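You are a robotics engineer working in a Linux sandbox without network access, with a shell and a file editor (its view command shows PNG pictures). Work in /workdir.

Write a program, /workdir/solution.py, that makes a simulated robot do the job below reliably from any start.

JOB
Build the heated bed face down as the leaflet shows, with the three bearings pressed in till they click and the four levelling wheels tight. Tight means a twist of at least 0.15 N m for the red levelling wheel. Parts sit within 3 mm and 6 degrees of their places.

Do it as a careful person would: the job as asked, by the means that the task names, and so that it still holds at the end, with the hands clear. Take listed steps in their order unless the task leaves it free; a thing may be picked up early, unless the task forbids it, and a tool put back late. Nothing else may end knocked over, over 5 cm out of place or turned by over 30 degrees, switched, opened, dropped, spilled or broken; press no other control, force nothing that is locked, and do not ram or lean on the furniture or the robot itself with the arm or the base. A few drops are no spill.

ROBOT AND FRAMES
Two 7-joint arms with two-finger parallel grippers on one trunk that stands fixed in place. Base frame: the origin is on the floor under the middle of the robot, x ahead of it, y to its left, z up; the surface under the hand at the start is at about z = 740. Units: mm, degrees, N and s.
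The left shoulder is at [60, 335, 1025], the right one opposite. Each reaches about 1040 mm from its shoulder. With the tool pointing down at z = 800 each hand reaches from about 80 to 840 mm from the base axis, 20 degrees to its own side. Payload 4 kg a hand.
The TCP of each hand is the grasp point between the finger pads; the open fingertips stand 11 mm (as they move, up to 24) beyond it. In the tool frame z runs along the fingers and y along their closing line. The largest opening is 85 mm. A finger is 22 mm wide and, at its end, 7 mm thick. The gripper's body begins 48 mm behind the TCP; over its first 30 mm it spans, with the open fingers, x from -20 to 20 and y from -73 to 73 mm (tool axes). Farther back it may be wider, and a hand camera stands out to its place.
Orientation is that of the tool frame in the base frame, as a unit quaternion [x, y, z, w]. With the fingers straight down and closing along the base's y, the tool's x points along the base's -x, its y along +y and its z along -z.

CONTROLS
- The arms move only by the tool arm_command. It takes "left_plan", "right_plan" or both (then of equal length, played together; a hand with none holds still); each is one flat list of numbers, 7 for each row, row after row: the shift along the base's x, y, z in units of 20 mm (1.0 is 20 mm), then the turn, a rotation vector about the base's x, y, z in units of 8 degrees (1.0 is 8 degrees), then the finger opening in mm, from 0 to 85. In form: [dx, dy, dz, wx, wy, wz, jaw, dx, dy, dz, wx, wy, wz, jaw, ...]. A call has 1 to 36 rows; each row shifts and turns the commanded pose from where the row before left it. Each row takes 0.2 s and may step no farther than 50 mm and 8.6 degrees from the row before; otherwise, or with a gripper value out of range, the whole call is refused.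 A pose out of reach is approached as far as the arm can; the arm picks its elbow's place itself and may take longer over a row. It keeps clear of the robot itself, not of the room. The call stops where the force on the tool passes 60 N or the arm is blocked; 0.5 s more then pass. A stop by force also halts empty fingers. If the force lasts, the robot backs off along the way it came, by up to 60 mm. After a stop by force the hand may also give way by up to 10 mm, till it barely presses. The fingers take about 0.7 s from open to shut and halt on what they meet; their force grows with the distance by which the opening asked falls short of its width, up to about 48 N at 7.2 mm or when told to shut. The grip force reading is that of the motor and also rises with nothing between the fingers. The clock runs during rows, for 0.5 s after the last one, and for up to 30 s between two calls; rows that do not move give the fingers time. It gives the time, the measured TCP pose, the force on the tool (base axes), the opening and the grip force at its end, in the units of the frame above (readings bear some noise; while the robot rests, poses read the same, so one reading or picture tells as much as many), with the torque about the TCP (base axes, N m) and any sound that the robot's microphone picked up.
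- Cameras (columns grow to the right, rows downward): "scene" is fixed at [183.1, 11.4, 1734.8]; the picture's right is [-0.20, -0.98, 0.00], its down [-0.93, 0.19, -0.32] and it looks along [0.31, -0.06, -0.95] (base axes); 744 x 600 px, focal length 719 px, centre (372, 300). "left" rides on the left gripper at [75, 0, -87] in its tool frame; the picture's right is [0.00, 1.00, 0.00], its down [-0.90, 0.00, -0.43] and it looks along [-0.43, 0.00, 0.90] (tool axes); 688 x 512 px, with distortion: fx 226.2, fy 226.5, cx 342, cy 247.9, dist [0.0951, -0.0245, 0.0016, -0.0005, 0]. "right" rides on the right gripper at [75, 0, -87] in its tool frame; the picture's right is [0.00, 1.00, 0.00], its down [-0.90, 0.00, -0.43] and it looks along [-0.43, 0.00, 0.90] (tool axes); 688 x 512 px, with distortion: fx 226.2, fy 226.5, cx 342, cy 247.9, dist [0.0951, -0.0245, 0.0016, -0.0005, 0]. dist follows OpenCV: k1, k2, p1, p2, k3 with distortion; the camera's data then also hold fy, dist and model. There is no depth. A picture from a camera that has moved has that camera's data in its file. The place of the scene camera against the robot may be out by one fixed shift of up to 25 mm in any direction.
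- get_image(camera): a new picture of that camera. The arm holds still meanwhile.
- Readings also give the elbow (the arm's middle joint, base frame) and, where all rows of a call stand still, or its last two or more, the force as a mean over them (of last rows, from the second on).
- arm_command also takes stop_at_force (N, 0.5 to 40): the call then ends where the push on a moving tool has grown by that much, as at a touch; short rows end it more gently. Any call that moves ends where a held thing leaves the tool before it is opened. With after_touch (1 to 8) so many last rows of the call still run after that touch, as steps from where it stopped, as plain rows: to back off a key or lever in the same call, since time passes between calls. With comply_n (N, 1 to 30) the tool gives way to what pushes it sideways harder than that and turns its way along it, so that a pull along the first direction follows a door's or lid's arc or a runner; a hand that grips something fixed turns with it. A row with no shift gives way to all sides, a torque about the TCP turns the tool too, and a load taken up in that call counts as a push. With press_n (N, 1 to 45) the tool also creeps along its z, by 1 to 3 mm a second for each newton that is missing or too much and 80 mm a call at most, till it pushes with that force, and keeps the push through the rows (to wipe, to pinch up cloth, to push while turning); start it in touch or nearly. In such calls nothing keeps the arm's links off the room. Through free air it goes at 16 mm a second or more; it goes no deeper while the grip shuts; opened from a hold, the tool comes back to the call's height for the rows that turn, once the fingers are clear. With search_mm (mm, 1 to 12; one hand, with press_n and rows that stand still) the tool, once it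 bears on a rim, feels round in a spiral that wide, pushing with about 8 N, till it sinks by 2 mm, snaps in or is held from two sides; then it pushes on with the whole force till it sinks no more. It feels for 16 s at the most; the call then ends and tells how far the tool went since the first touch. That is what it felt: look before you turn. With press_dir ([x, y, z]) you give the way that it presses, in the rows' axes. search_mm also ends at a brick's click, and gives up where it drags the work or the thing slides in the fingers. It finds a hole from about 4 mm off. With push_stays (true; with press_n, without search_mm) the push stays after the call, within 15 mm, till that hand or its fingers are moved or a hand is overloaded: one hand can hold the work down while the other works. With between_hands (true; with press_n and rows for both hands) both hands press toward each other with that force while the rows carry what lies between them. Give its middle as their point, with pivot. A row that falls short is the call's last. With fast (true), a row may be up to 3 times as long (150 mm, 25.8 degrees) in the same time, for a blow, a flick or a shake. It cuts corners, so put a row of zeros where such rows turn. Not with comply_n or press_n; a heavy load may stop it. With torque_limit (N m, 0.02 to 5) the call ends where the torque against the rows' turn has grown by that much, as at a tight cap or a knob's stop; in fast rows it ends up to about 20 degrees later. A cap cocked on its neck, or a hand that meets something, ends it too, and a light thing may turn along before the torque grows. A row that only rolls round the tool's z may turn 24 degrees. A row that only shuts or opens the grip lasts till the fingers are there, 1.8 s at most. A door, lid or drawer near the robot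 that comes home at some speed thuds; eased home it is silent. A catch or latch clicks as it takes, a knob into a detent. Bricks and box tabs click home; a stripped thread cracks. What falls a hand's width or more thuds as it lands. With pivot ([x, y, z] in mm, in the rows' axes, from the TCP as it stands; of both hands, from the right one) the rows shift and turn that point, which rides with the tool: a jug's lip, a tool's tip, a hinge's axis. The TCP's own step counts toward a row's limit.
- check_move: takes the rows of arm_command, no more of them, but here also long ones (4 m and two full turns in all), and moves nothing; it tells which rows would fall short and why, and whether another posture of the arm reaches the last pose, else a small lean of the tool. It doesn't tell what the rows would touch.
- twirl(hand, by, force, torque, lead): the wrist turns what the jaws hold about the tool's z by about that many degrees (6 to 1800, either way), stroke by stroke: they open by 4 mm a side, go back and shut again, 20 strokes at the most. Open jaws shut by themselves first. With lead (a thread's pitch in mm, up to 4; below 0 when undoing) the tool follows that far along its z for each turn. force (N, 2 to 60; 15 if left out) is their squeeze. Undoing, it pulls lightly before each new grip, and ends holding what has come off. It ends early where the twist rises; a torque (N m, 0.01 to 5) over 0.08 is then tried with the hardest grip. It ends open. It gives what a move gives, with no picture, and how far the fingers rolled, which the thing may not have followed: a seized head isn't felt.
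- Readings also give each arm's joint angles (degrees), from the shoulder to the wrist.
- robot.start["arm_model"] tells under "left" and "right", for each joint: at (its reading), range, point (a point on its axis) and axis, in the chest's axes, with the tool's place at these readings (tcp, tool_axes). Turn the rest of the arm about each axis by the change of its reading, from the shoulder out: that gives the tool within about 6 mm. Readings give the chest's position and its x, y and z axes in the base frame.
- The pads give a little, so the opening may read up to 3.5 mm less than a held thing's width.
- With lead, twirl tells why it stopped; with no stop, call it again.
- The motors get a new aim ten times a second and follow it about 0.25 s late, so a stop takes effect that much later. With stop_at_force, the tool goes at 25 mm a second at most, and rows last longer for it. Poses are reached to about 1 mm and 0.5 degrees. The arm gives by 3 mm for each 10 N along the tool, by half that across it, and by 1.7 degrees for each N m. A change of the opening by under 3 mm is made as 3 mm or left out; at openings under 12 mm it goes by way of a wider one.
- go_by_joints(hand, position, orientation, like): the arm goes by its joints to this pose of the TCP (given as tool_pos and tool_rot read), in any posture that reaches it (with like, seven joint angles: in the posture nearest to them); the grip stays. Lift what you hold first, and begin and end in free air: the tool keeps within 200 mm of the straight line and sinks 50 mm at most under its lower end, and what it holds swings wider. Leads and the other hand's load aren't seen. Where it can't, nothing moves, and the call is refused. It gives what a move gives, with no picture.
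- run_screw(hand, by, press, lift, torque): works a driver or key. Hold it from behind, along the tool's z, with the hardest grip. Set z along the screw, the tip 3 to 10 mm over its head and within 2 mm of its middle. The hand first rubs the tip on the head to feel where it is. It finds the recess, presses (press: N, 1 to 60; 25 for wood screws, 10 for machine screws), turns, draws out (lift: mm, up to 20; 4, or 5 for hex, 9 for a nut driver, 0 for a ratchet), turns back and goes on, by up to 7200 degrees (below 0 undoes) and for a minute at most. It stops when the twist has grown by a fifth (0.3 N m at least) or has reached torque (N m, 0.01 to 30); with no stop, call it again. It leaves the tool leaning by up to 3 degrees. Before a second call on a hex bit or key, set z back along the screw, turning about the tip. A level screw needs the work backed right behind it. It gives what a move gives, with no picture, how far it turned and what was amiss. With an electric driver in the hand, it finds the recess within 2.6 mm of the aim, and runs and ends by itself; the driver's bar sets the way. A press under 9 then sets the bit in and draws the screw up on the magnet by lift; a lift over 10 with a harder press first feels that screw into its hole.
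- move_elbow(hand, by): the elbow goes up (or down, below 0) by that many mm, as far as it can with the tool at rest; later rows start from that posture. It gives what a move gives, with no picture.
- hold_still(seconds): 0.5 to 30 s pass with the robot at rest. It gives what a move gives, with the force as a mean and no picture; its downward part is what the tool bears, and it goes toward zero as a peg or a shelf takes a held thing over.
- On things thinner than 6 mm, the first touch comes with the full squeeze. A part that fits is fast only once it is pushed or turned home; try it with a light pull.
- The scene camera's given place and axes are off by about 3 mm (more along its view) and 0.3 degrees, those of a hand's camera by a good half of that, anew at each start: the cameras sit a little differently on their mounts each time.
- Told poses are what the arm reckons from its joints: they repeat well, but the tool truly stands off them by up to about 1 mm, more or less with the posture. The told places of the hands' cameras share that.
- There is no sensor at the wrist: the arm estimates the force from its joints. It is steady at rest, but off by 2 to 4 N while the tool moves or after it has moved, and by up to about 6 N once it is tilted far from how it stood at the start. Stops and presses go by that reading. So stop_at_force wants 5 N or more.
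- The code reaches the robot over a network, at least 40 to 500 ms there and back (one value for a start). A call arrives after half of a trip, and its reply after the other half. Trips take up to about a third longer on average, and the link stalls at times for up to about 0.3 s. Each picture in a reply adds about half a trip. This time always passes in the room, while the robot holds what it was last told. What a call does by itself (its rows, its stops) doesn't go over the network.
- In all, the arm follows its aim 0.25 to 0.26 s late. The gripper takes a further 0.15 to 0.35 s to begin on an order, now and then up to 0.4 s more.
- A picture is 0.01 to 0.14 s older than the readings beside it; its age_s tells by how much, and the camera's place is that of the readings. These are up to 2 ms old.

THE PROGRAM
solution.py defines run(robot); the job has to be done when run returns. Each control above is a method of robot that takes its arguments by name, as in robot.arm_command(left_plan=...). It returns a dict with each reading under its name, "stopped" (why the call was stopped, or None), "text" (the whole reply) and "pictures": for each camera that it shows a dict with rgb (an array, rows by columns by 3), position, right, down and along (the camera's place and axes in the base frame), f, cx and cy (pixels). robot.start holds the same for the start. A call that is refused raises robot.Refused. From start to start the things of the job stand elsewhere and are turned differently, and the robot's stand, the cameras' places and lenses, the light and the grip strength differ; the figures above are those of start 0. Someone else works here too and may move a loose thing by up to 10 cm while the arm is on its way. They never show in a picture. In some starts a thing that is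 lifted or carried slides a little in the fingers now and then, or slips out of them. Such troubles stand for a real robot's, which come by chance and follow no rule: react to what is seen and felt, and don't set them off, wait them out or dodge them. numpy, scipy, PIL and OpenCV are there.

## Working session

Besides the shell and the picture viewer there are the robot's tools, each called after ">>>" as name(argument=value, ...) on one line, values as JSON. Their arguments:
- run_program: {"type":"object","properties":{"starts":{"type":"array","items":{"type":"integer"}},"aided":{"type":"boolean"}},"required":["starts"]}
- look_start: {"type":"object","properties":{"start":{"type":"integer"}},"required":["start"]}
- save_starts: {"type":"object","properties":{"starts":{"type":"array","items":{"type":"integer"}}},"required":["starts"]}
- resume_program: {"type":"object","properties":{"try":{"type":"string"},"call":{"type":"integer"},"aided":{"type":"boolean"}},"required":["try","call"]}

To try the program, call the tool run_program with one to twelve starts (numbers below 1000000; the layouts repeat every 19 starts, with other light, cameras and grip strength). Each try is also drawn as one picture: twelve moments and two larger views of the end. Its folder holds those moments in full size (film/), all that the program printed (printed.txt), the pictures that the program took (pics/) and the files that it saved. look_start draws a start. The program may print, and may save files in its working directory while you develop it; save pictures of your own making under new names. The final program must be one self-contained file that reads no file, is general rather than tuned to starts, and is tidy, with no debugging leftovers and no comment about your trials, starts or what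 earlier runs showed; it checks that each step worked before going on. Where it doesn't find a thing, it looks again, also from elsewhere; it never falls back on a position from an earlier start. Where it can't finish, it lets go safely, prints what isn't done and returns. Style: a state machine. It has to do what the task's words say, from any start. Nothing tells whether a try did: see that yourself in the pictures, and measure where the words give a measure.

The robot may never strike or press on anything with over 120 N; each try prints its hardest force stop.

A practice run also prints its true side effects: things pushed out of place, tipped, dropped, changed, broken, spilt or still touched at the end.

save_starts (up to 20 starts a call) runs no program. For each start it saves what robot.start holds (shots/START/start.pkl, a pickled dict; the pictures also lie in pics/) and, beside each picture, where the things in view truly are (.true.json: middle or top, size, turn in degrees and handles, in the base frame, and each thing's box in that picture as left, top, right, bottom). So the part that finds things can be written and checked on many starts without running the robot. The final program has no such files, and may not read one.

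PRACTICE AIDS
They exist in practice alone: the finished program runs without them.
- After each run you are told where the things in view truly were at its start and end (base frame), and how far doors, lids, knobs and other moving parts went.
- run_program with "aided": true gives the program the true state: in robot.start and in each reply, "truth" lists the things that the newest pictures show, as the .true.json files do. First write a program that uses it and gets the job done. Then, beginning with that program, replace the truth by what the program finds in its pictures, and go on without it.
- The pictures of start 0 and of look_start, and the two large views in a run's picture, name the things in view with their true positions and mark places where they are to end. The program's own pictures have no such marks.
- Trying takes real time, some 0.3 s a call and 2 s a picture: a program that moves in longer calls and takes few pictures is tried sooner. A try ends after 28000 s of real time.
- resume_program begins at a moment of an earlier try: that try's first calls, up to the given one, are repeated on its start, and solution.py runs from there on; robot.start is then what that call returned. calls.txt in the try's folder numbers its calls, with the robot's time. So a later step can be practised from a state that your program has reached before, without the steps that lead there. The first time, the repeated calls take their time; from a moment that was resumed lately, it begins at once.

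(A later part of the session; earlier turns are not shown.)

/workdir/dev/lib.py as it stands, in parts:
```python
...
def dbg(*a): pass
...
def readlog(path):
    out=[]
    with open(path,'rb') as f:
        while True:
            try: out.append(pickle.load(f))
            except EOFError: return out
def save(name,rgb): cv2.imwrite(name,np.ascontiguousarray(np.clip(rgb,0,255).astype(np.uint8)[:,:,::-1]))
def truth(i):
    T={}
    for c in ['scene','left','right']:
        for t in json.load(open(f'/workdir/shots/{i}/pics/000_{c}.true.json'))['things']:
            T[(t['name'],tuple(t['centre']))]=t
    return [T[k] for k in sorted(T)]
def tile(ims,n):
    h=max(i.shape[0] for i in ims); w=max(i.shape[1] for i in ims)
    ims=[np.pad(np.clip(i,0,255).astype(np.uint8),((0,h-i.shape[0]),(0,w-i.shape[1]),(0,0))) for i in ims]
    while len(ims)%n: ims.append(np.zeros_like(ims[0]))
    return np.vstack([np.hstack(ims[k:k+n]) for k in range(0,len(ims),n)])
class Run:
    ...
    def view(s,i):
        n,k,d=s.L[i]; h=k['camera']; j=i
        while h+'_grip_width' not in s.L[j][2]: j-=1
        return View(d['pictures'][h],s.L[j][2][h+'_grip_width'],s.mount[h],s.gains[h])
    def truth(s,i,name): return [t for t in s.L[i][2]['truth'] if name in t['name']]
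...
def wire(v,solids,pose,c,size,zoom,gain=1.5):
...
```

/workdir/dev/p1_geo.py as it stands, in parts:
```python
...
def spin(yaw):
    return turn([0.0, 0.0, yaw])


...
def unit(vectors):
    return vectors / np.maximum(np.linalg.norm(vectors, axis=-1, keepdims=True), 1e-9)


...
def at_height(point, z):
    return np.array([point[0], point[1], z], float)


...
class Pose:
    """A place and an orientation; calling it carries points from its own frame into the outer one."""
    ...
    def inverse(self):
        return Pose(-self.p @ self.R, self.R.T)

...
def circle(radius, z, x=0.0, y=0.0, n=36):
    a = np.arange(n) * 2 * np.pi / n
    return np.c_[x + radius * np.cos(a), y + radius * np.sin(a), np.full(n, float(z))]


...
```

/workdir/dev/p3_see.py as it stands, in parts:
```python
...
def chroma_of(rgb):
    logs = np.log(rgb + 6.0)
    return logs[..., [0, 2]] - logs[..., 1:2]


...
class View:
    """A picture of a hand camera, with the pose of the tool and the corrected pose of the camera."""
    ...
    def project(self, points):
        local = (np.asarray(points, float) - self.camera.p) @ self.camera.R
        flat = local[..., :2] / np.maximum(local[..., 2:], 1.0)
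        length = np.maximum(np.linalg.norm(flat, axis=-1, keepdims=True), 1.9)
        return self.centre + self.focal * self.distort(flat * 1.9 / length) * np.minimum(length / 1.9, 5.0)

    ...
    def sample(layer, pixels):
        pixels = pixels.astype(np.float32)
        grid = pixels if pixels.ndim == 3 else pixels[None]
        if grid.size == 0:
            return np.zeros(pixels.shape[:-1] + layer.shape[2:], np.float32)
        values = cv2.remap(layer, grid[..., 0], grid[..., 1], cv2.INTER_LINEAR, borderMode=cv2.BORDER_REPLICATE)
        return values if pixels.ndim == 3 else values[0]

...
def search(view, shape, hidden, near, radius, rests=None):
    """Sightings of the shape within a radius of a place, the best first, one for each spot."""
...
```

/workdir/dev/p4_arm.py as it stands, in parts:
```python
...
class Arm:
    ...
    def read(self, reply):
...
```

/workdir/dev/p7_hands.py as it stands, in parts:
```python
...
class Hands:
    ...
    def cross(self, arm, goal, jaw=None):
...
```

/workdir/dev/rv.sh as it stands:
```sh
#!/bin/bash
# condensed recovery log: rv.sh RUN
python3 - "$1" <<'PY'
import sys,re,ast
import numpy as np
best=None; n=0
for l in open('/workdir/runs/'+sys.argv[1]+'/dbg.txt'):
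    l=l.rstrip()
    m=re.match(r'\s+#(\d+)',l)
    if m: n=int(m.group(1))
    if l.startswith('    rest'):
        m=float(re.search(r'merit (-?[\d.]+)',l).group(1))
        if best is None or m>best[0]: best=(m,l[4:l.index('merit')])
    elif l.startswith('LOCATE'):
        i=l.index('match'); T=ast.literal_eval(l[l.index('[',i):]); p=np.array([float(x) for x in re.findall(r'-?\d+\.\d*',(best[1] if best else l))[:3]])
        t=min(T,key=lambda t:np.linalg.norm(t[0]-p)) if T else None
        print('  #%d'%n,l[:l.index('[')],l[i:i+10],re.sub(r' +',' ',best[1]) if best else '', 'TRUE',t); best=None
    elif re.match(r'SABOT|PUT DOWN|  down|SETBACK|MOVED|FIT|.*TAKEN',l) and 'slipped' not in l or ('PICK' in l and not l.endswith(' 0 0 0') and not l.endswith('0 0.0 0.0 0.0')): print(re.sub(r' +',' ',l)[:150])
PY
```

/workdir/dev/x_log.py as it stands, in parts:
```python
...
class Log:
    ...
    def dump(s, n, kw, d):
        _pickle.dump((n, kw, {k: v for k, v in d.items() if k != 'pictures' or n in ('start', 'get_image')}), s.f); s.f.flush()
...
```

```bash
cd /workdir/runs; for r in 021_start*; do echo $r; awk '/== press_bearings/{f=1} /== start_wheels/{f=0} f' $r/dbg.txt | grep  "bearing held\|probe\|clicked\|SABOT\|FIT\|SETBACK" | awk '/probe/{n++; if(n==1) first=$0; last=$0; next} {if(n){match(last,/left [-0-9.]+/); a=substr(last,RSTART,RLENGTH); match(first,/left [-0-9.]+/); printf "   probes %d first %s last %s\n", n, substr(first,RSTART,RLENGTH), a; n=0}; print}' | tr -s ' ' | cut -c1-70 | head -24 | paste -sd'|' | cut -c1-900; done
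```

```text
021_start0
 bearing held [ 0.06 0.61 29.01] 0.4489795918367347|FIT bearing [ 0. -26. 27.] left| probes 4 first left 5.96 last left 1.38| clicked True|SABOTAGE rise bearing 0 3|SETBACK the bearing slipped out of the fingers| bearing held [-0.26 0.69 29.55] 0.22916666666666666|FIT bearing [-23. 26. 27.] left| probes 6 first left 3.01 last left -0.51| clicked True| bearing held [ 0.76 -0.15 29.07] 0.0|FIT bearing [23. 26. 27.] left| probes 2 first left 3.58 last left -0.39| clicked True
021_start14
 bearing held [ 0.4 -0.13 29.26] 0.06|FIT bearing [ 0. -26. 27.] left| probes 14 first left 2.85 last left 9.55|SETBACK the bearing does not find its seat| bearing held [-1.95 0.02 29.26] 0.52|FIT bearing [ 0. -26. 27.] left| probes 6 first left 6.20 last left 0.54| clicked True|SABOTAGE rise bearing 0 3|SETBACK the bearing slipped out of the fingers| bearing held [ 1.14 -0.5 29.84] 0.46938775510204084|FIT bearing [23. 26. 27.] left| probes 1 first left -0.07 last left -0.07| clicked True| bearing held [-2.62 -0.79 28.96] 0.8627450980392157|FIT bearing [-23. 26. 27.] left|SABOTAGE mid bearing 2 7|SETBACK the bearing slipped out of the fingers| bearing held [-0.89 0.11 30.08] 0.4791666666666667|FIT bearing [-23. 26. 27.] left| probes 3 first left 2.14 last left 0.16| clicked True
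021_start15
SABOTAGE rise bearing 0 3|SETBACK the bearing slipped out of the fingers| bearing held [-1.69 -0.14 29.03] 0.48|FIT bearing [ 0. -26. 27.] left| probes 16 first left 3.61 last left 8.22|SETBACK the bearing does not find its seat|SETBACK the bearing is not between the fingers| bearing held [-1.24 -0.35 28.92] 0.49019607843137253|FIT bearing [ 0. -26. 27.] left|SABOTAGE mid bearing 3 7|SETBACK the bearing slipped out of the fingers|SETBACK the bearing cannot be reached round|SETBACK the bearing is not between the fingers|SETBACK the bearing cannot be reached round|SETBACK the bearing cannot be reached round|SETBACK the bearing cannot be reached round|SETBACK the bearing cannot be reached round|SETBACK the bearing cannot be reached round|SETBACK the bearing cannot be reached round|SETBACK the bearing is not between the fingers|SETBACK the bearing cannot be reached round|SETBACK the bearing 
021_start16
SABOTAGE rise bearing 0 3|SETBACK the bearing slipped out of the fingers| bearing held [-0.53 -0.23 29.55] 0.3877551020408163|FIT bearing [ 0. -26. 27.] left| probes 14 first left 4.17 last left 8.89|SETBACK the bearing does not find its seat| bearing held [-0.25 0.49 28.76] 0.46938775510204084|FIT bearing [ 0. -26. 27.] left| probes 16 first left 4.38 last left 8.63|SETBACK the bearing does not find its seat| bearing held [ 0.61 -0.05 29.88] 0.2857142857142857|FIT bearing [ 0. -26. 27.] right| probes 16 first left 3.87 last left 10.62|SETBACK the bearing does not find its seat| bearing held [-1.78 -0.01 28.6 ] 0.56|FIT bearing [ 0. -26. 27.] right| probes 16 first left 3.24 last left 9.07|SETBACK the bearing does not find its seat| bearing held [-1.24 -0.8 29.72] 0.6530612244897959|FIT bearing [ 0. -26. 27.] right| probes 16 first left 3.13 last left 6.59|SETBACK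 the bearing does not fi
021_start18
SABOTAGE rise bearing 0 3|SETBACK the bearing slipped out of the fingers|SABOTAGE rise bearing 0 3|SETBACK the bearing slipped out of the fingers| bearing held [-2.38 -0. 28.97] 0.019230769230769232|FIT bearing [ 0. -26. 27.] left|SABOTAGE mid bearing 6 7|SETBACK the bearing slipped out of the fingers|SETBACK the bearing is not between the fingers|SETBACK the bearing is not between the fingers|SETBACK the bearing is not between the fingers|SETBACK the bearing is not between the fingers| bearing held [-1.32 1. 29.55] 0.09803921568627451|FIT bearing [ 0. -26. 27.] left| probes 15 first left 13.49 last left 13.29|SETBACK the bearing does not find its seat| bearing held [-0.55 -0.78 29.08] 0.0|FIT bearing [ 0. -26. 27.] left| probes 5 first left 12.66 last left 14.04|SETBACK the left arm was stopped on its way|SETBACK the left arm was stopped on its way| bearing held [-0.64 -0.3 29.89] 0.622
021_start6
 bearing held [ 1.02 -0.55 29.13] 0.1320754716981132|FIT bearing [ 0. -26. 27.] left| probes 16 first left 2.86 last left 9.69|SETBACK the bearing does not find its seat| bearing held [ 0.79 0.8 29.39] 0.34615384615384615|FIT bearing [ 0. -26. 27.] left| probes 16 first left 3.16 last left 9.60|SETBACK the bearing does not find its seat| bearing held [-3.17 -0.13 29.4 ] 0.37735849056603776|FIT bearing [ 0. -26. 27.] left| probes 16 first left 6.25 last left 4.30|SETBACK the bearing does not find its seat| bearing held [ 1. 0.09 28.86] 0.23076923076923078|FIT bearing [ 0. -26. 27.] left| probes 16 first left 3.00 last left 10.83|SETBACK the bearing does not find its seat| bearing held [-0.72 -0.12 29.72] 0.4423076923076923|FIT bearing [ 0. -26. 27.] left| probes 2 first left 2.51 last left 1.45| clicked True| bearing held [-0.19 0.1 28.82] 0.0|FIT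 bearing [23. 26. 27.] left| probes 1 firs
```

```bash
cd /workdir/runs; for r in 018_start* 019_start*; do echo -n "$r "; awk '/== press_bearings/{f=1} /== start_wheels/{f=0} f' $r/dbg.txt | grep  "bearing held\|probe\|clicked\|SETBACK" | sed 's/probe.*left/left/; s/of 7.0.*//; s/bearing held/H/' | tr -s ' ' | cut -c1-32 | paste -sd'|' | cut -c1-420; done; grep -h "TAKEN" 021_*/dbg.txt | wc -l; for r in 021_start*; do awk -v r=$r '/^FIT/{s=$2$3} /TAKEN/{ if (s !~ /bearing/) print r, s, $0}' $r/dbg.txt; done; cat ../dev/inhand.py
```

```text
018_start1  H [ 0.2 0.38 28.99] 0.48| left -0.06 | clicked True| H [ 0.89 0.02 29.54] 0.49019607| left 0.45 | clicked True| H [-2.02 -0.04 29.3 ] 0.42| left -0.10 | clicked True
018_start2  H [-0.89 0.29 29.33] 0.44| left -0.40 | clicked True| H [-0.2 0.27 30.07] 0.56| left 0.97 | clicked True| H [-1.18 0. 29.11] 0.5098039215| left 0.23 | clicked True
018_start3  H [-1.58 -0.31 30.15] 0.14| left 5.60 | left 2.65 | clicked True| H [-1.02 0.24 30.14] 0.0| left 1.14 | clicked True| H [ 0.69 0.4 30.07] 0.294117647| left -0.21 | clicked True
018_start9  H [-0.97 0.05 29.49] 0.48| left 0.25 | clicked True| H [-0.57 0.3 29.28] 0.877551020| left 0.50 | clicked True| H [-1.65 -0.69 29.69] 0.6530612| left 2.68 | clicked False|SETBACK the bearing does not sit|SETBACK the bearing is not where|SETBACK the bearing is not where|SETBACK the bearing is not where|SETBACK the bearing is not where|SETBACK the bearing is not where|SETBACK the bearing is not where|SETBACK the beari
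019_start10 
019_start11  H [ 0.44 0.53 29.05] 0.48| left -0.14 | clicked True| H [-2.18 -0.14 29.06] 0.0196078| left -0.43 | clicked True| H [-1.5 0.67 29.27] 0.431372549| left -0.22 | clicked True
019_start12  H [-1.39 0.34 29.12] 0.42| left 5.47 | left 5.61 | left 6.07 | left -0.23 | clicked True| H [-1.17 0.36 29.55] 0.49019607| left 2.19 | left 0.23 | clicked True| H [-1.6 -0.35 28.46] 0.5| left -0.65 | clicked True
019_start3  H [-0.14 -0.78 29.02] 0.02| left -0.30 | clicked True| H [ 1.07 1.2 30.02] 0.48| left -0.09 | clicked True| H [ 1.59 -0.75 28.92] 0.28| left -0.18 | clicked True
019_start4  H [-0.36 0.51 30.45] 0.05882352| left 0.55 | clicked True| H [-0. 0.12 29.62] 0.4901960784| left 0.48 | clicked True| H [ 0.52 -0.42 29.7 ] 0.46| left 0.25 | clicked True
019_start7 
019_start8  H [-1.64 -0.45 29.12] 0.4423076| left 0.05 | clicked True| H [ 0.47 0.27 29.03] 0.35294117| left -0.18 | clicked True| H [-0.51 0.01 28.66] 0.80392156| left -0.40 | clicked True
019_start9  H [-1.92 0.55 28.54] 0.44897959| left 0.11 | clicked True| H [-0.48 -0.06 30.13] 0.4081632| left 0.27 | clicked True| H [ 0.02 0.42 29.83] 0.40816326| left 0.55 | clicked True
58
021_start6 cablebracket   slide [ 0.   -0.04  1.56] sup 0.79 TAKEN
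021_start6 carriage[   slide [-0.04 -0.06  4.82] sup 0.65 TAKEN
from lib import *
# inhand.py RUN lo hi name : truth of the named thing in the tool frame
L=readlog('/workdir/runs/'+sys.argv[1]+'/log.pkl'); last={}
for i in range(int(sys.argv[2]),min(int(sys.argv[3]),len(L))):
    n,k,d=L[i]; T=d.get('truth') or []
    h='left' if 'left_plan' in k or k.get('camera')=='left' else 'right'
    if h+'_tool_pos' in d: last[h]=(Pose(d[h+'_tool_pos'],Rotation.from_quat(d[h+'_tool_rot']).as_matrix()),d[h+'_grip_width'])
    if h not in last: continue
    P,w=last[h]
    c=[t for t in T if sys.argv[4] in t['name']]
    if not c: print(i,n[:3],h,P.p,w,'-'); continue
    t=min(c,key=lambda t:np.linalg.norm(np.array(t['centre'])-P.p))
    print(i,n[:3],h,P.p,w,t['centre'],P.inverse()(t['centre']),'yaw',t['yaw'],round(wrap(t['yaw']-P.yaw),1),'tilt',t['tilt'])
```

```bash
cd /workdir/dev; cat > t15.py <<'E'
from lib import *
import re
# data set of in-hand bearing pictures: (run, call, view, truth in tool, measured)
D=[]
for run in sorted(glob.glob('/workdir/runs/01[89]_*')+glob.glob('/workdir/runs/021_*')):
    lines=open(run+'/dbg.txt').read().split('\n'); R=None; n=0; cnt=0
    for j,l in enumerate(lines):
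        m=re.match(r'\s+#(\d+) look',l)
        if m: n=int(m.group(1))
        if l.startswith('PICK bearing'): pick=l; found=None
        if l.startswith('  found bearing'): found=np.array([float(x) for x in re.findall(r'-?\d+\.\d*',l)[:3]])
        if l.startswith('  bearing held') and cnt<4:
            R=R or Run(run); v=R.view(n); T=R.truth(n,'linear bearing') if 'truth' in R.L[n][2] else []
            if not T: continue
            t=min((v.tool.inverse()(t['centre']) for t in T),key=lambda p:np.linalg.norm(p-[0,0,21.5]))
            meas=[float(x) for x in re.findall(r'-?\d+\.\d*',l)]
            prior=None if found is None else v.tool.inverse()(at_height(found,v.tool.p[2]-21.5))
            k=next((int(re.match(r'\s+#(\d+)',x).group(1)) for x in lines[j:j+8] if ' look' in x),None)
            v.layers={}; D.append((os.path.basename(run),n,v,t,meas,prior,R.view(k) if k else None)); cnt+=1
pickle.dump([(a,b,v.__dict__|{'tool':(v.tool.p,v.tool.R),'camera':(v.camera.p,v.camera.R)},t,m,p,w and w.__dict__|{'tool':(w.tool.p,w.tool.R),'camera':(w.camera.p,w.camera.R)}) for a,b,v,t,m,p,w in D],open('/tmp/bear.pkl','wb'))
A=np.array([[t[0],m[0],p[0],t[2]] for a,b,v,t,m,p,w in D if p is not None])
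print(len(D),'truth x std',A[:,0].std(),'mean',A[:,0].mean(),'meas-truth',(A[:,1]-A[:,0]).mean(),(A[:,1]-A[:,0]).std(),'prior-truth',(A[:,2]-A[:,0]).mean(),(A[:,2]-A[:,0]).std(),'z',A[:,3].mean(),A[:,3].std())
print((A[:,2]-A[:,0]).round(1)); print((A[:,1]-A[:,0]).round(1)); print(A[:,3].round(1))
ims=[]
for a,b,v,t,m,p,w in D[::5][:12]:
    for u in (v,w):
        if u is None: continue
        ims.append(wire(u,[circle(7.5,0,n=40)[:,[0,2,1]]+[0,s,0] for s in (-12,12)],u.tool*Pose([t[0],0,t[2]]),[0,0,0],64,4,1.1))
save('/tmp/a.png',tile(ims,6))
E
python3 t15.py
```

```text
51 truth x std 1.4066196715903716 mean 0.768224040136307 meas-truth -1.3369082506626226 1.2498031723920053 prior-truth -0.7893790302003577 1.436700137590566 z 21.473971669615985 0.5934223772040996
[-1.  -1.  -1.5  1.7 -1.9  1.6 -3.2 -2.1 -1.9  0.5 -0.2 -1.  -1.2 -1.9  1.9 -1.8 -2.7 -0.9 -2.4 -1.8 -3.  -1.6 -0.1 -0.5  1.7 -2.1 -1.3  0.6 -0.4 -0.9 -1.5 -1.5 -1.4  2.5  1.7  0.5 -0.1 -1.5]
[-0.7 -0.1 -3.3  0.3 -1.8 -0.2 -4.4 -2.5 -1.4 -0.6 -0.1 -1.  -0.7 -3.7  0.2 -4.1 -3.7 -1.3 -1.8 -1.4 -1.3 -2.8  0.  -0.6 -0.1 -1.3 -2.2 -1.6 -0.5 -1.1 -2.2 -1.8 -0.6 -0.7  0.4 -0.4 -1.8 -0. ]
[21.  21.3 21.4 21.1 22.5 21.  22.8 22.  22.4 22.2 21.5 22.  21.1 21.7 21.8 21.4 21.3 20.8 20.9 22.8 20.8 22.4 21.7 21.2 21.4 21.2 20.7 20.5 21.6 22.3 20.7 21.1 21.4 21.4 21.  21.4 21.2 20.8]
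```

View /tmp/a.png

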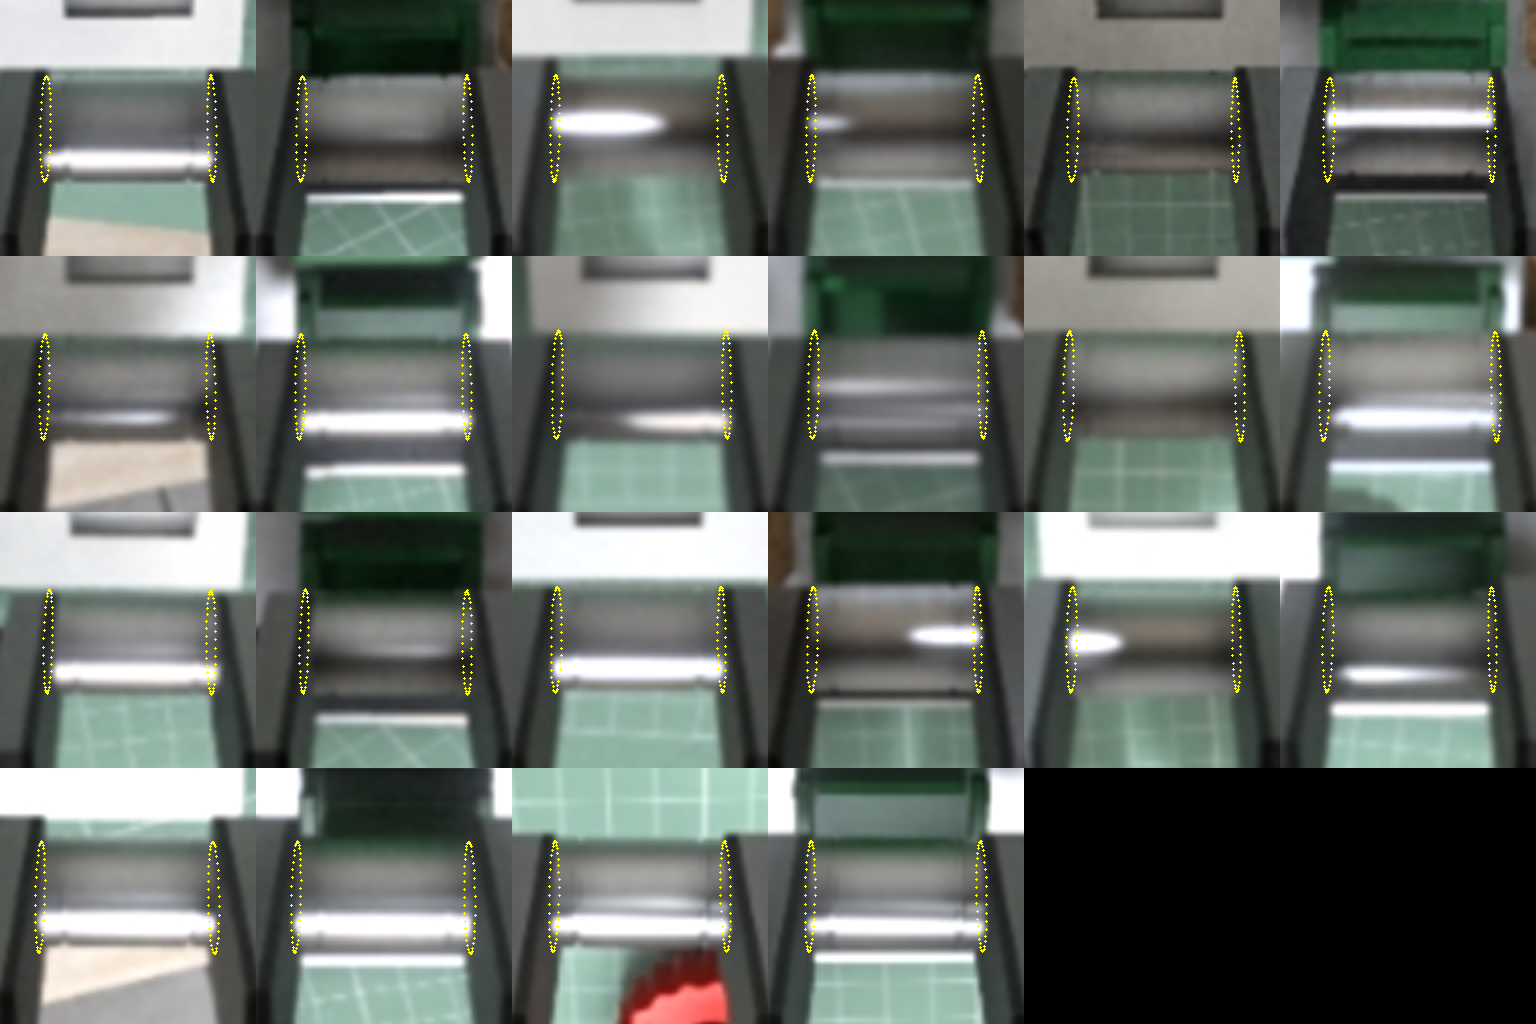

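```bash
cd /workdir/dev; cat > t16.py <<'E'
from lib import *
def mk(d):
    if d is None: return None
    v=View.__new__(View); v.__dict__.update(d); v.tool=Pose(*d['tool']); v.camera=Pose(*d['camera']); return v
D=[(a,b,mk(v),t,m,p,mk(w)) for a,b,v,t,m,p,w in pickle.load(open('/tmp/bear.pkl','rb'))]
def scores(view,z,xs,mode):
    cam=view.tool.inverse()(view.camera.p); logs=np.log(view.rgb+10); out=[]
    for x in xs:
        c=np.array([x,0,z]); d=unit((c-cam)*[1,0,1]); n=np.cross([0,1,0],d); g=[]
        for s in (1,-1):
            pts=c+s*7.5*n+np.outer(np.linspace(-8,8,9),[0,1,0])
            ch=view.sample(logs,view.project(view.tool(pts+0.45*n)))-view.sample(logs,view.project(view.tool(pts-0.45*n)))
            ch=np.median(ch,0); tone=ch.mean(); col=np.linalg.norm(ch-tone)
            g.append(np.hypot(tone,mode[0]*col))
        out.append(g)
    return (np.array(out)**mode[1]).sum(1)
xs=np.arange(-5,5.01,0.1)
for mode in [(1,1),(1,.5),(3,.5),(3,1),(6,.5),(3,.25)]:
    E=[]
    for a,b,v,t,m,p,w in D:
        e=[]
        for u in (v,w):
            e.append(np.nan if u is None else xs[(scores(u,21.5,xs,mode)*np.exp(-.5*(xs/8)**2)).argmax()]-(t[0]+0.68*(t[2]-21.5)))
        E.append(e)
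    E=np.array(E); 
    print(mode,[('%.2f %.2f'%(np.nanmedian(c),np.nanstd(c)),int((np.abs(c-np.nanmedian(c))>1.5).sum())) for c in E.T], 'diff',np.nanmedian(E[:,1]-E[:,0]).round(2),np.nanstd(E[:,1]-E[:,0]).round(2))
    if mode==(3,.5): print(E.T.round(1))
E
python3 t16.py
```

```text
(1, 1) [('1.21 1.55', 18), ('-0.59 1.85', 20)] diff -2.2 1.8
(1, 0.5) [('1.04 1.52', 18), ('-0.56 1.78', 17)] diff -1.9 1.68
(3, 0.5) [('0.74 1.49', 13), ('-0.55 1.80', 16)] diff -1.7 1.67
[[ 1.4  0.7  0.3  3.5 -0.1  3.3 -1.6  0.7 -0.6  1.6  1.2  0.6  1.3 -0.7  4.  -0.3 -0.5  0.6  0.5 -1.2 -0.7  0.4  2.1  1.8  3.6  0.1  0.6  2.4  1.3  0.4 -0.4  1.  -0.   1.3 -0.6  1.5  4.2  4.7  3.5
   2.6  1.2  0.4 -0.7  2.4  1.3  3.4 -0.   2.2  1.3  0.4  0.3]
 [ 0.2 -0.5  0.4  0.4  0.3  0.6 -4.2 -0.4 -0.8 -2.8  1.2  0.7 -1.6 -0.7  0.4 -3.9 -0.2  0.1 -2.7 -0.7 -1.9  0.9 -0.6  0.6 -1.5 -3.4 -2.2 -0.7  1.   0.3 -3.3 -0.4 -0.2 -1.1 -3.4  0.5  5.9 -0.1  3.9
  -1.6 -2.1 -2.  -2.6 -2.4 -2.6 -0.2 -1.5  0.1  0.1 -1.3  0.2]]
(3, 1) [('0.98 1.61', 17), ('-0.54 1.83', 16)] diff -1.7 1.89
(6, 0.5) [('0.47 1.50', 12), ('-0.36 1.72', 15)] diff -0.9 1.86
(3, 0.25) [('0.63 1.51', 14), ('-0.55 1.77', 14)] diff -1.7 1.61
```

```bash
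cd /workdir/dev; sed -n 1,6p t16.py > t17.py; cat >> t17.py <<'E'
rows=[]
for k in (2,6):
    cols=[]
    for d in D:
        view,t=d[k],d[3]
        if view is None: cols.append(np.zeros((300,34,3))); continue
        cam=view.tool.inverse()(view.camera.p); c=np.array([t[0],0,t[2]]); dd=unit((c-cam)*[1,0,1]); n=np.cross([0,1,0],dd)
        pts=c+np.linspace(15,-15,300)[:,None,None]*n+np.linspace(-13,13,32)[None,:,None]*[0,1,0]
        im=view.sample(view.rgb,view.project(view.tool(pts))); im=255*(im/255)**0.7
        im[[75,225],:5]=(255,0,0)
        cols.append(np.pad(im,((0,0),(0,2),(0,0))))
    rows.append(np.hstack(cols))
save('/tmp/a.png',np.vstack(rows))
E
python3 t17.py
```

```text
  File "/workdir/dev/t17.py", line 7
    rows=[]
    ^^^^
IndentationError: expected an indented block after function definition on line 6
```

View /tmp/a.png

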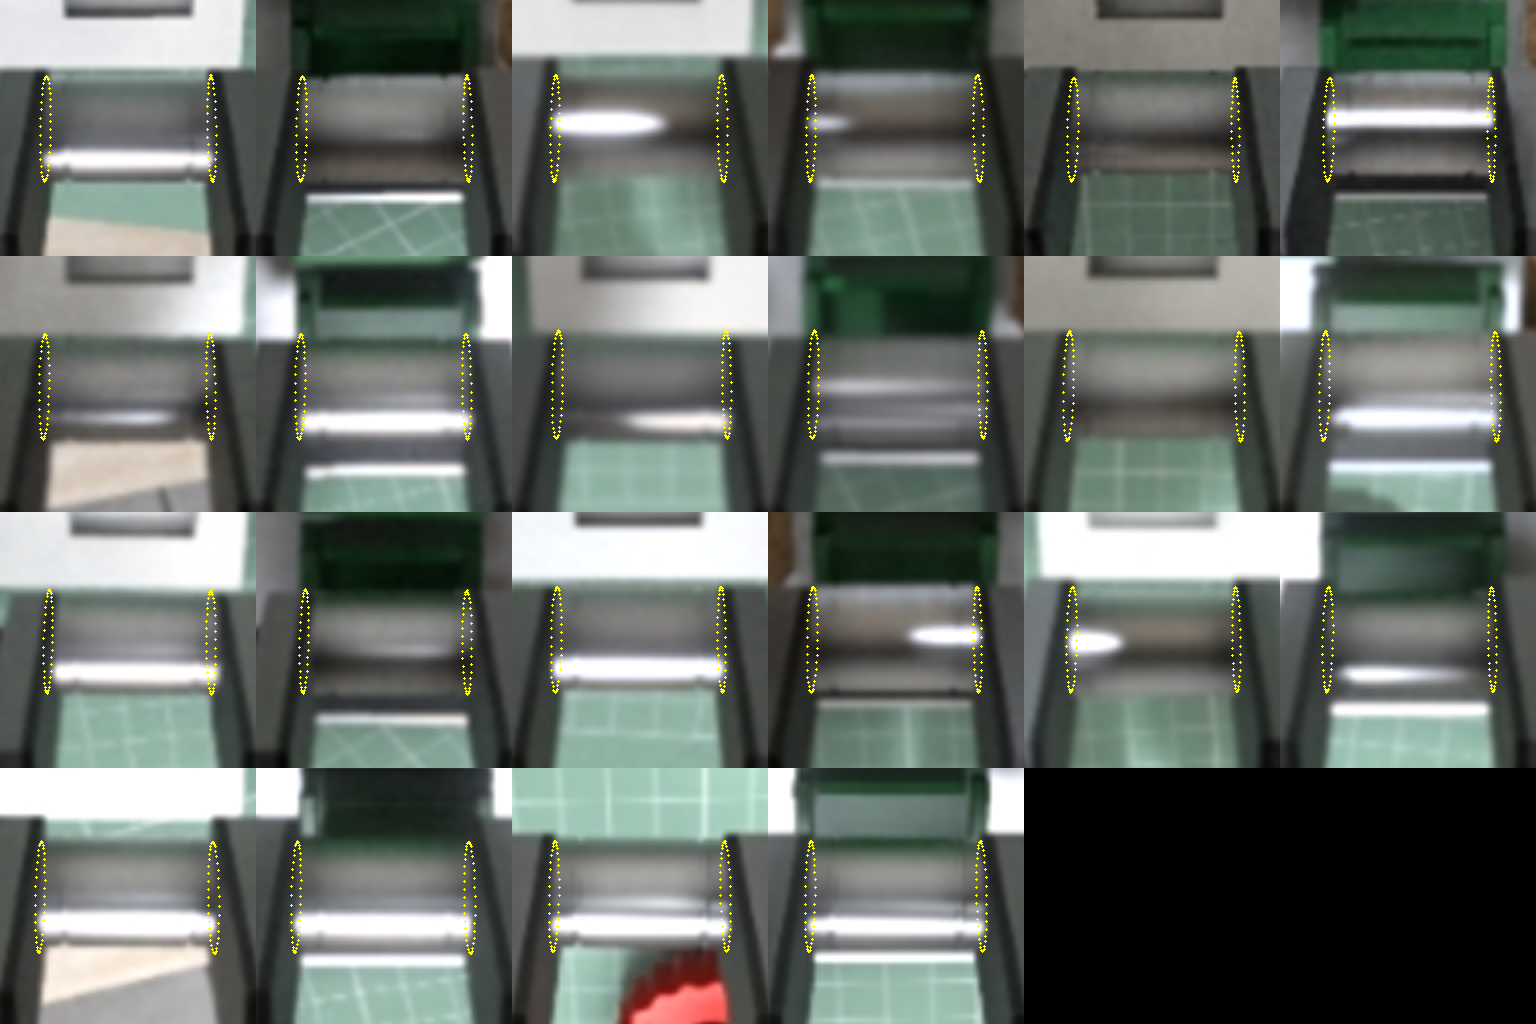

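```bash
cd /workdir/dev; sed -i 6d t17.py; python3 t17.py && cp /tmp/a.png /tmp/b.png
```

```text
(no output)
```

View /tmp/b.png

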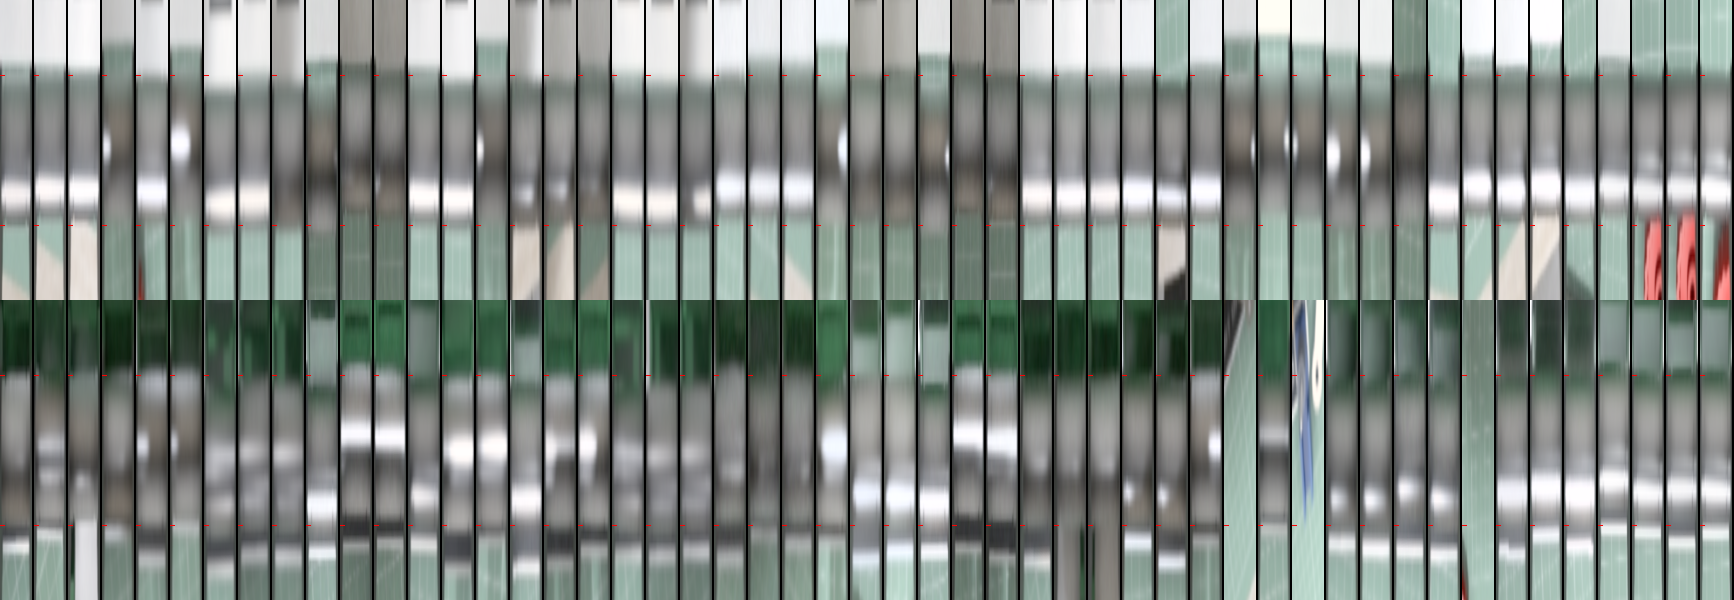

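```bash
cd /workdir/dev; sed -n 1,5p t16.py > t18.py; cat >> t18.py <<'E'
def rim(view,z=21.5):
    cam=view.tool.inverse()(view.camera.p); n=np.cross([0,1,0],unit(([0,0,z]-cam)*[1,0,1]))
    xs=np.arange(-6,8.01,0.2)
    pts=np.array([0,0,z])-7.5*n+xs[:,None,None]*[1,0,0]+np.linspace(-7,7,8)[None,:,None]*[0,1,0]
    ch=np.median(chroma_of(view.sample(view.rgb,view.project(view.tool(pts)))),1)
    bg,own=ch[:6].mean(0),ch[-10:].mean(0); c=np.linalg.norm(bg-own); t=(ch-own)@(bg-own)/c**2
    return xs[0]+0.2*np.clip(t,0,1).sum(),c
for k in (2,6):
    E=np.array([(*rim(d[k]),d[3][0]+0.68*(d[3][2]-21.5)) for d in D if d[k] is not None]); e=E[:,0]-E[:,2]; g=E[:,1]>0.1
    print(np.median(e[g]).round(2),e[g].std().round(2),g.sum(),len(g)); 
    if k==2: print(e.round(1)); print(E[:,1].round(2))
E
python3 t18.py
```

```text
0.38 1.12 46 51
[ 0.3 -1.9  1.7  1.1  0.4  1.4 -1.  -0.7 -0.5 -1.   1.5  1.2  0.1 -0.4  1.3  2.4  1.9  0.3 -0.9 -0.9 -0.5  1.4  0.6  1.9  0.9  0.4 -0.3 -0.2  1.2  0.1 -0.   0.   0.  -0.1  0.7  0.8  1.5  2.4  1.8
 -0.5 -0.5  0.6 -0.5  0.7 -1.1  2.9  0.4  1.   0.7  1.  -4.3]
[0.22 0.09 0.08 0.26 0.23 0.25 0.23 0.23 0.24 0.24 0.24 0.21 0.22 0.22 0.24 0.11 0.12 0.23 0.22 0.23 0.23 0.2  0.22 0.09 0.23 0.24 0.25 0.25 0.25 0.22 0.23 0.21 0.25 0.24 0.11 0.21 0.25 0.24 0.24
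 0.23 0.23 0.22 0.22 0.23 0.1  0.09 0.21 0.21 0.68 0.76 0.51]
-3.57 1.81 45 51
```

```bash
cd /workdir/dev; grep -n -A22 "left 2.68" ../runs/018_start9/dbg.txt | grep -v "plate \[\|look" | cut -c1-230 | head -16; python3 - <<'E'
from lib import *
import re
# truth of the bearing against its holder at the end of each probe
for run in ['018_start3','018_start9','019_start12','021_start0','021_start14','021_start15']:
    L=readlog('/workdir/runs/'+run+'/log.pkl'); lines=open('/workdir/runs/'+run+'/dbg.txt').read().split('\n'); n=0; on=False; c=0; out=[]
    for l in lines:
        m=re.match(r'\s+#(\d+)',l)
        if m: n=int(m.group(1))
        if l.startswith('FIT'): on='bearing' in l; seat=np.array([float(x) for x in re.findall(r'-?\d+\.\d*',l)[:3]]); c=0
        if on and l.startswith('  probe') and c<5:
            c+=1; k=n
            while k+1<len(L) and L[k+1][0]=='arm_command' and 'stop_at_force' in L[k+1][1] or 'stop_at_force' not in L[k][1]: k+=1
            T=L[k][2]['truth']; car=[t for t in T if 'carriage' in t['name']]; B=[t for t in T if 'linear' in t['name']]
            if not car or not B: continue
            P=Pose(car[0]['centre'],spin(car[0]['yaw'])); b=min((P.inverse()(t['centre'])-[seat[0],seat[1],0] for t in B),key=lambda p:np.hypot(*p[:2]))
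            out.append('%s:%s'%(re.search(r'left (\S+)',l).group(1),np.round(b,1).tolist()))
    print(run,' '.join(out))
E
```

```text
236:  probe [0. 0.] miss [-0.07 -0.3 ] [-0.17 -0.5 ] left 2.68 of 7.0 F [-1.4  0.8  4.2]
237-  #331 t=508.7 arm_command {'press_n': 28, 'press_dir': [-0.11165350370955396, 0.06444091635740874, -0.9916556173432378]} l [620.7, 12.3, 798.1] F [-6.9, 5.0, 29.5] T [-0.13, 0.02, 0.18] w 24.1 | 
238-  press 28 [1.28 0.16 1.38] [-6.9  5.  29.5]
241-  tips touch [ 0.86 -0.04  1.68]
242-  #340 t=519.8 arm_command {'press_n': 36, 'press_dir': [-0.11181681894710085, 0.06415711645759337, -0.9916556173432378]} l [623.6, 12.5, 807.0] F [-5.4, 4.4, 37.1] T [0.02, 0.48, 0.17] w 0.0 | 
243-  press 36 [ 1.56 -0.04  3.38] [-5.4  4.4 37.1]
244-  #341 t=521.6 arm_command {'press_n': 45, 'press_dir': [-0.11181681894710085, 0.06415711645759337, -0.9916556173432378]} l [623.9, 12.3, 806.8] F [-6.2, 4.9, 46.2] T [0.0, 0.51, 0.19] w 0.0 | 
245-  press 45 [ 1.86 -0.24  3.18] [-6.2  4.9 46.2]
246-  clicked False
247-SETBACK the bearing does not sit in its place
248-== recover call 344 t=525.6
254-STOCK [] [('bearing tray', [528.0, 298.0]), ('bearing', [622.0, 13.0]), ('levelling wheel', [655.0, -88.0]), ('levelling wheel', [642.0, -238.0]), ('levelling wheel', [468.0, -71.0]), ('levelling wheel', [462.0, 56.0])]
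255-== press_bearings call 353 t=541.9
256-PICK bearing right [622.36  12.63 740.  ] grasp 90 0 0 0
018_start3 5.60:[-0.9, 3.9, 8.0] 2.65:[-0.8, -0.2, 5.0] 1.14:[0.0, -0.3, 4.0] -0.21:[0.6, 0.5, 3.0]
018_start9 0.25:[-0.4, -0.5, 3.0] 0.50:[-0.7, -0.7, 4.0] 2.68:[1.1, -1.4, 6.0]
019_start12 5.47:[-0.1, 3.2, 8.0] 5.61:[0.9, 3.5, 8.0] 6.07:[0.9, 3.5, 8.0] -0.23:[-0.5, 1.0, 3.0] 2.19:[0.4, -1.1, 5.0] 0.23:[0.4, -0.0, 3.0] -0.65:[0.0, -0.3, 2.0]
021_start0 5.96:[1.7, 2.2, 7.0] 5.45:[1.7, 2.2, 6.0] 6.37:[1.7, 2.2, 7.0] 1.38:[-1.2, 0.4, 2.0] 3.01:[1.4, 0.3, 6.0] 2.94:[1.6, 1.7, 6.0] 3.14:[1.6, 1.7, 6.0] 1.73:[0.8, 1.1, 4.0] 3.01:[1.6, 1.7, 6.0] 3.58:[1.4, 1.6, 6.0] -0.39:[1.2, 0.2, 2.0]
021_start14 2.85:[-0.6, -0.1, 2.0] 4.76:[0.3, 1.0, 2.0] 8.10:[1.3, 1.0, 6.0] 4.96:[0.4, -0.0, 3.0] 4.88:[0.3, 1.0, 3.0] 6.20:[-1.2, 2.9, 7.0] 6.15:[-1.2, 3.9, 9.0] 4.31:[-0.2, 2.0, 7.0] 5.64:[-2.2, 3.9, 8.0] 6.04:[-0.2, 4.0, 9.0] -0.07:[-0.3, -0.8, 3.0] 2.14:[-0.4, 0.8, 2.0] 2.15:[-0.4, -0.2, 2.0] 0.16:[-0.9, 0.2, 2.0]
021_start15 3.61:[1.2, -0.0, 2.0] 5.85:[0.2, -0.2, 2.0] 8.32:[1.1, 0.9, 5.0] 5.73:[-0.8, -0.3, 2.0] 5.76:[0.2, -0.2, 3.0]
```

```bash
cd /workdir/runs; awk '/== clamp_bracket/{f=1} f' 021_start0/dbg.txt | grep -v "rest \|look\|plate \[\|STOCK" | awk '/SETBACK/{n++} n<1' | tail -42 | cut -c1-215 | sed 's/arm_command//; s/stopped in row/row/'
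```

```text
  #743 t=1066.8  {'torque_limit': 0.3} r [583.6, -119.2, 794.3] F [-1.8, 1.6, 2.5] T [-0.34, -0.03, 0.14] w 40.8 | 
  stroke 319 [-1.8  1.6  2.5] 0.14
  #751 t=1082.8  {'torque_limit': 0.3} r [585.1, -119.5, 793.3] F [-1.1, -1.9, 0.3] T [-0.2, -0.2, 0.03] w 41.6 | 
  stroke 319 [-1.1 -1.9  0.3] 0.03
  #756 t=1097.2  {'torque_limit': 0.3} r [584.5, -120.2, 793.4] F [-0.2, -3.0, -0.4] T [-0.03, 0.08, 0.1] w 40.4 | 
  stroke 319 [-0.2 -3.  -0.4] 0.1
  #762 t=1109.6  {'torque_limit': 0.3} r [585.7, -119.7, 794.0] F [0.5, 0.6, -0.3] T [-0.24, -0.01, 0.06] w 41.6 | row 7 (right hand): the torque grew by the amount asked; the commanded pose is
  stroke 138 [ 0.5  0.6 -0.3] 0.06
    twist -0.04
    twist 0.11
    twist 0.09
    twist 0.25
    twist 0.31
    twist 0.26
    twist 0.31
    twist 0.32
  pulled 0.32 0.6
== tighten_wheels call 779 t=1125.6
  holding cost 0.4621661431084206
HOLD left (180, 25, 90, 30) [616.3   27.   766.96] 167.78770066324995
  #788 t=1143.1  {'stop_at_force': 6} l [616.9, 27.3, 765.5] F [-1.3, 2.0, 2.5] T [-0.08, -0.2, 0.14] w 0.0 | row 12 (left hand): the force on the tool changed by as much as was asked; the comm
  touch [ 0.58  0.   -1.5 ]
  #789 t=1144.6  {'press_n': 11, 'push_stays': True} l [617.3, 27.4, 764.6] F [-2.2, 3.7, 11.5] T [-0.17, -0.11, 0.09] w 0.0 | 
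TURN [ 62. -62.  27.] right [-0.14  3.14 -0.  ] 0.9710982658959537
  #799 t=1163.5  {'torque_limit': 0.3} r [488.2, -44.1, 793.6] F [-1.6, -0.8, -0.2] T [-0.15, -0.19, 0.07] w 41.6 | 
  stroke 319 [-1.6 -0.8 -0.2] 0.07
  #806 t=1178.0  {'torque_limit': 0.3} r [487.7, -44.0, 793.4] F [-2.5, -2.4, 0.1] T [0.09, -0.21, 0.1] w 42.0 | 
  stroke 320 [-2.5 -2.4  0.1] 0.1
  #814 t=1193.7  {'torque_limit': 0.3} r [488.2, -44.2, 793.2] F [-2.5, -0.7, -0.9] T [-0.14, -0.17, 0.13] w 40.4 | 
  stroke 319 [-2.5 -0.7 -0.9] 0.13
  #819 t=1206.4  {'torque_limit': 0.3} r [487.9, -43.7, 793.4] F [-1.3, -1.0, -1.3] T [-0.13, -0.12, 0.06] w 41.2 | 
  stroke 319 [-1.3 -1.  -1.3] 0.06
  #826 t=1220.6  {'torque_limit': 0.3} r [488.3, -43.8, 792.6] F [-1.9, -1.6, -0.7] T [-0.09, 0.02, 0.0] w 42.0 | 
  stroke 319 [-1.9 -1.6 -0.7] 0.0
  #831 t=1233.6  {'torque_limit': 0.3} r [488.0, -44.7, 793.4] F [-1.1, -2.8, 0.3] T [-0.21, 0.06, 0.05] w 40.4 | 
  stroke 320 [-1.1 -2.8  0.3] 0.05
  #839 t=1249.0  {'torque_limit': 0.3} r [487.8, -44.4, 793.4] F [-1.6, -3.4, -0.2] T [0.01, 0.0, 0.06] w 41.6 | 
  stroke 320 [-1.6 -3.4 -0.2] 0.06
  #846 t=1265.9  {'torque_limit': 0.3} r [487.9, -44.0, 793.2] F [-2.7, -2.6, -0.1] T [-0.16, 0.13, 0.02] w 41.6 | 
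  stroke 319 [-2.7 -2.6 -0.1] 0.02
  #854 t=1281.1  {'torque_limit': 0.3} r [488.0, -45.0, 793.1] F [-3.1, -2.6, -0.2] T [-0.29, -0.19, 0.11] w 40.4 | 
  stroke 320 [-3.1 -2.6 -0.2] 0.11
```

```bash
cd /workdir/dev; bash rv.sh 021_start18 | grep -A40 "SABOTAGE mid bearing" | cut -c1-200 | head -34; grep -n -m3 -B5 "stopped on its way" ../runs/021_start18/dbg.txt | cut -c1-260 | head -16
```

```text
SABOTAGE mid bearing 6 7
  #306 LOCATE bearing 110  match 0.29 rest 0 [540.34 77.86 754.8 ] yaw 78 [0. 0.] sup 0.70  TRUE ([569.0, 49.0, 775.0], -101.0, 20)
  #314 LOCATE bearing 0  match 0.29 rest 0 [552.25 67.47 780.91] yaw 86 [0. 0.] sup 0.70  TRUE ([569.0, 49.0, 775.0], -101.0, 20)
SETBACK the bearing is not between the fingers
  #328 LOCATE bearing 110  match 0.30 rest 0 [481.95 246.13 752. ] yaw 73 [0. 0.] sup 0.70  TRUE ([468.0, 199.0, 752.0], -107.0, 11)
  #336 LOCATE bearing 0  match 0.19 rest 0 [553.82 64.85 781.39] yaw 80 [0. 0.] sup 0.70  TRUE ([569.0, 49.0, 775.0], -101.0, 20)
SETBACK the bearing is not between the fingers
  #350 LOCATE bearing 110  match 0.30 rest 0 [481.27 247.21 749.23] yaw 76 [-18. 22.5] sup 0.70  TRUE ([468.0, 199.0, 752.0], -107.0, 11)
  #358 LOCATE bearing 0  match 0.32 rest 0 [482.16 246.5 748.65] yaw 74 [0. 0.] sup 0.70  TRUE ([468.0, 199.0, 752.0], -107.0, 11)
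SETBACK the bearing is not between the fingers
  #372 LOCATE bearing 110  match 0.31 rest 0 [481.25 245.53 748.83] yaw 74 [0. 0.] sup 0.70  TRUE ([468.0, 199.0, 752.0], -107.0, 11)
  #380 LOCATE bearing 0  match 0.31 rest 0 [481.48 246.15 747.64] yaw 74 [0. 0.] sup 0.70  TRUE ([468.0, 199.0, 752.0], -107.0, 11)
SETBACK the bearing is not between the fingers
  #394 LOCATE bearing 110  match 0.23 rest 0 [639.58 105.37 753.2 ] yaw 157 [36. 18.] sup 0.70  TRUE ([569.0, 49.0, 774.0], -101.0, 20)
  #402 LOCATE bearing 0  match 0.00 rest 0 [536.69 73.91 751.82] yaw 77 [9. 9.] sup 0.70  TRUE ([569.0, 49.0, 774.0], -101.0, 20)
  #421 LOCATE bearing 110  match 0.27 rest 0 [544.48 429.15 747.71] yaw -168 [0. 0.] sup 0.70  TRUE ([468.0, 199.0, 752.0], -107.0, 11)
  #430 LOCATE bearing 0  match 0.00 rest 0 [568.98 475.37 751.33] yaw 78 [27. 18.] sup 0.70  TRUE ([468.0, 199.0, 752.0], -107.0, 11)
  #449 LOCATE bearing 110  match 0.25 rest 0 [643.48 100.4 748.4 ] yaw 120 [0. 0.] sup 0.70  TRUE ([569.0, 49.0, 774.0], -101.0, 20)
  #457 LOCATE bearing 0  match 0.18 rest 0 [621.12 89.67 777.67] yaw 173 [-13.5 9. ] sup 0.70  TRUE ([569.0, 49.0, 774.0], -101.0, 20)
FIT bearing [ 0. -26. 27.] left
 slide [ 0. 0. -1.45] sup 0.54 TAKEN
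 slide [-0. 0. 2.53] sup 0.53 TAKEN
 slide [ 0. 0. -1.98] sup 0.77 TAKEN
SETBACK the bearing does not find its seat
PUT DOWN bearing [441.33 69.95 768.65] 180.18914243135703 [ 0.11 0.02 -0. ]
 down [ 0.61 0.34 -0.1 ] [37.6, 42.2, 5.1, 103.2, -5.9, 34.8, -28.9]
  #581 LOCATE bearing 110  match 0.46 rest 0 [443.46 70.3 747.09] yaw 102 [-9. -4.5] sup 0.70  TRUE ([444.0, 71.0, 747.0], -90.0, 11)
  #589 LOCATE bearing 0  match 0.45 rest 0 [443.2 70.29 746.29] yaw 98 [0. 0.] sup 0.70  TRUE ([444.0, 71.0, 747.0], -90.0, 11)
FIT bearing [ 0. -26. 27.] left
 slide [-0.01 -0. -4.64] sup 0.89 TAKEN
SETBACK the left arm was stopped on its way
PUT DOWN bearing [560.47 189.82 764.44] 165.00610568842504 [ 0.1 -0.13 0. ]
SETBACK the left arm was stopped on its way
PUT DOWN bearing [560.47 189.82 764.44] 165.00610568842504 [ 0.1 -0.13 0. ]
834-  probe [-0.4  -0.69] miss [-1.22  1.33] [-1.42  1.53] left 14.04 of 7.0 F [-0.4  1.5 -1.2]
835-  #636 look left
836-  slide [-0.01 -0.   -4.64] sup 0.89 TAKEN
837-  plate [570.62  43.32 739.88] moved [-1.79  1.63 -0.12] yaw -101.57 -0.13 sup 1.00 146 [0.05 0.07 0.25 0.07]
838-  carriage [ 0.37 -0.62 21.16] -0.027664606024416116 0.7335526315789473 446
839:SETBACK the left arm was stopped on its way
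840-== recover call 637 t=1120.4
841-  spot cost 0.9708668774604335
842-PUT DOWN bearing [560.47 189.82 764.44] 165.00610568842504 [ 0.1  -0.13  0.  ]
843:SETBACK the left arm was stopped on its way
--
896-FIT bearing [  0. -26.  27.] left
897-  #670 look left
898-  slide [-0.   -0.   -3.14] sup 0.53 TAKEN
899-  plate [570.62  42.97 739.99] moved [-0.18  0.14 -0.01] yaw -101.63 -0.07 sup 1.00 146 [0.05 0.07 0.25 0.07]
900-  carriage [ 0.39 -0.58 21.08] 0.01221950488593393 0.732463295269168 449
```

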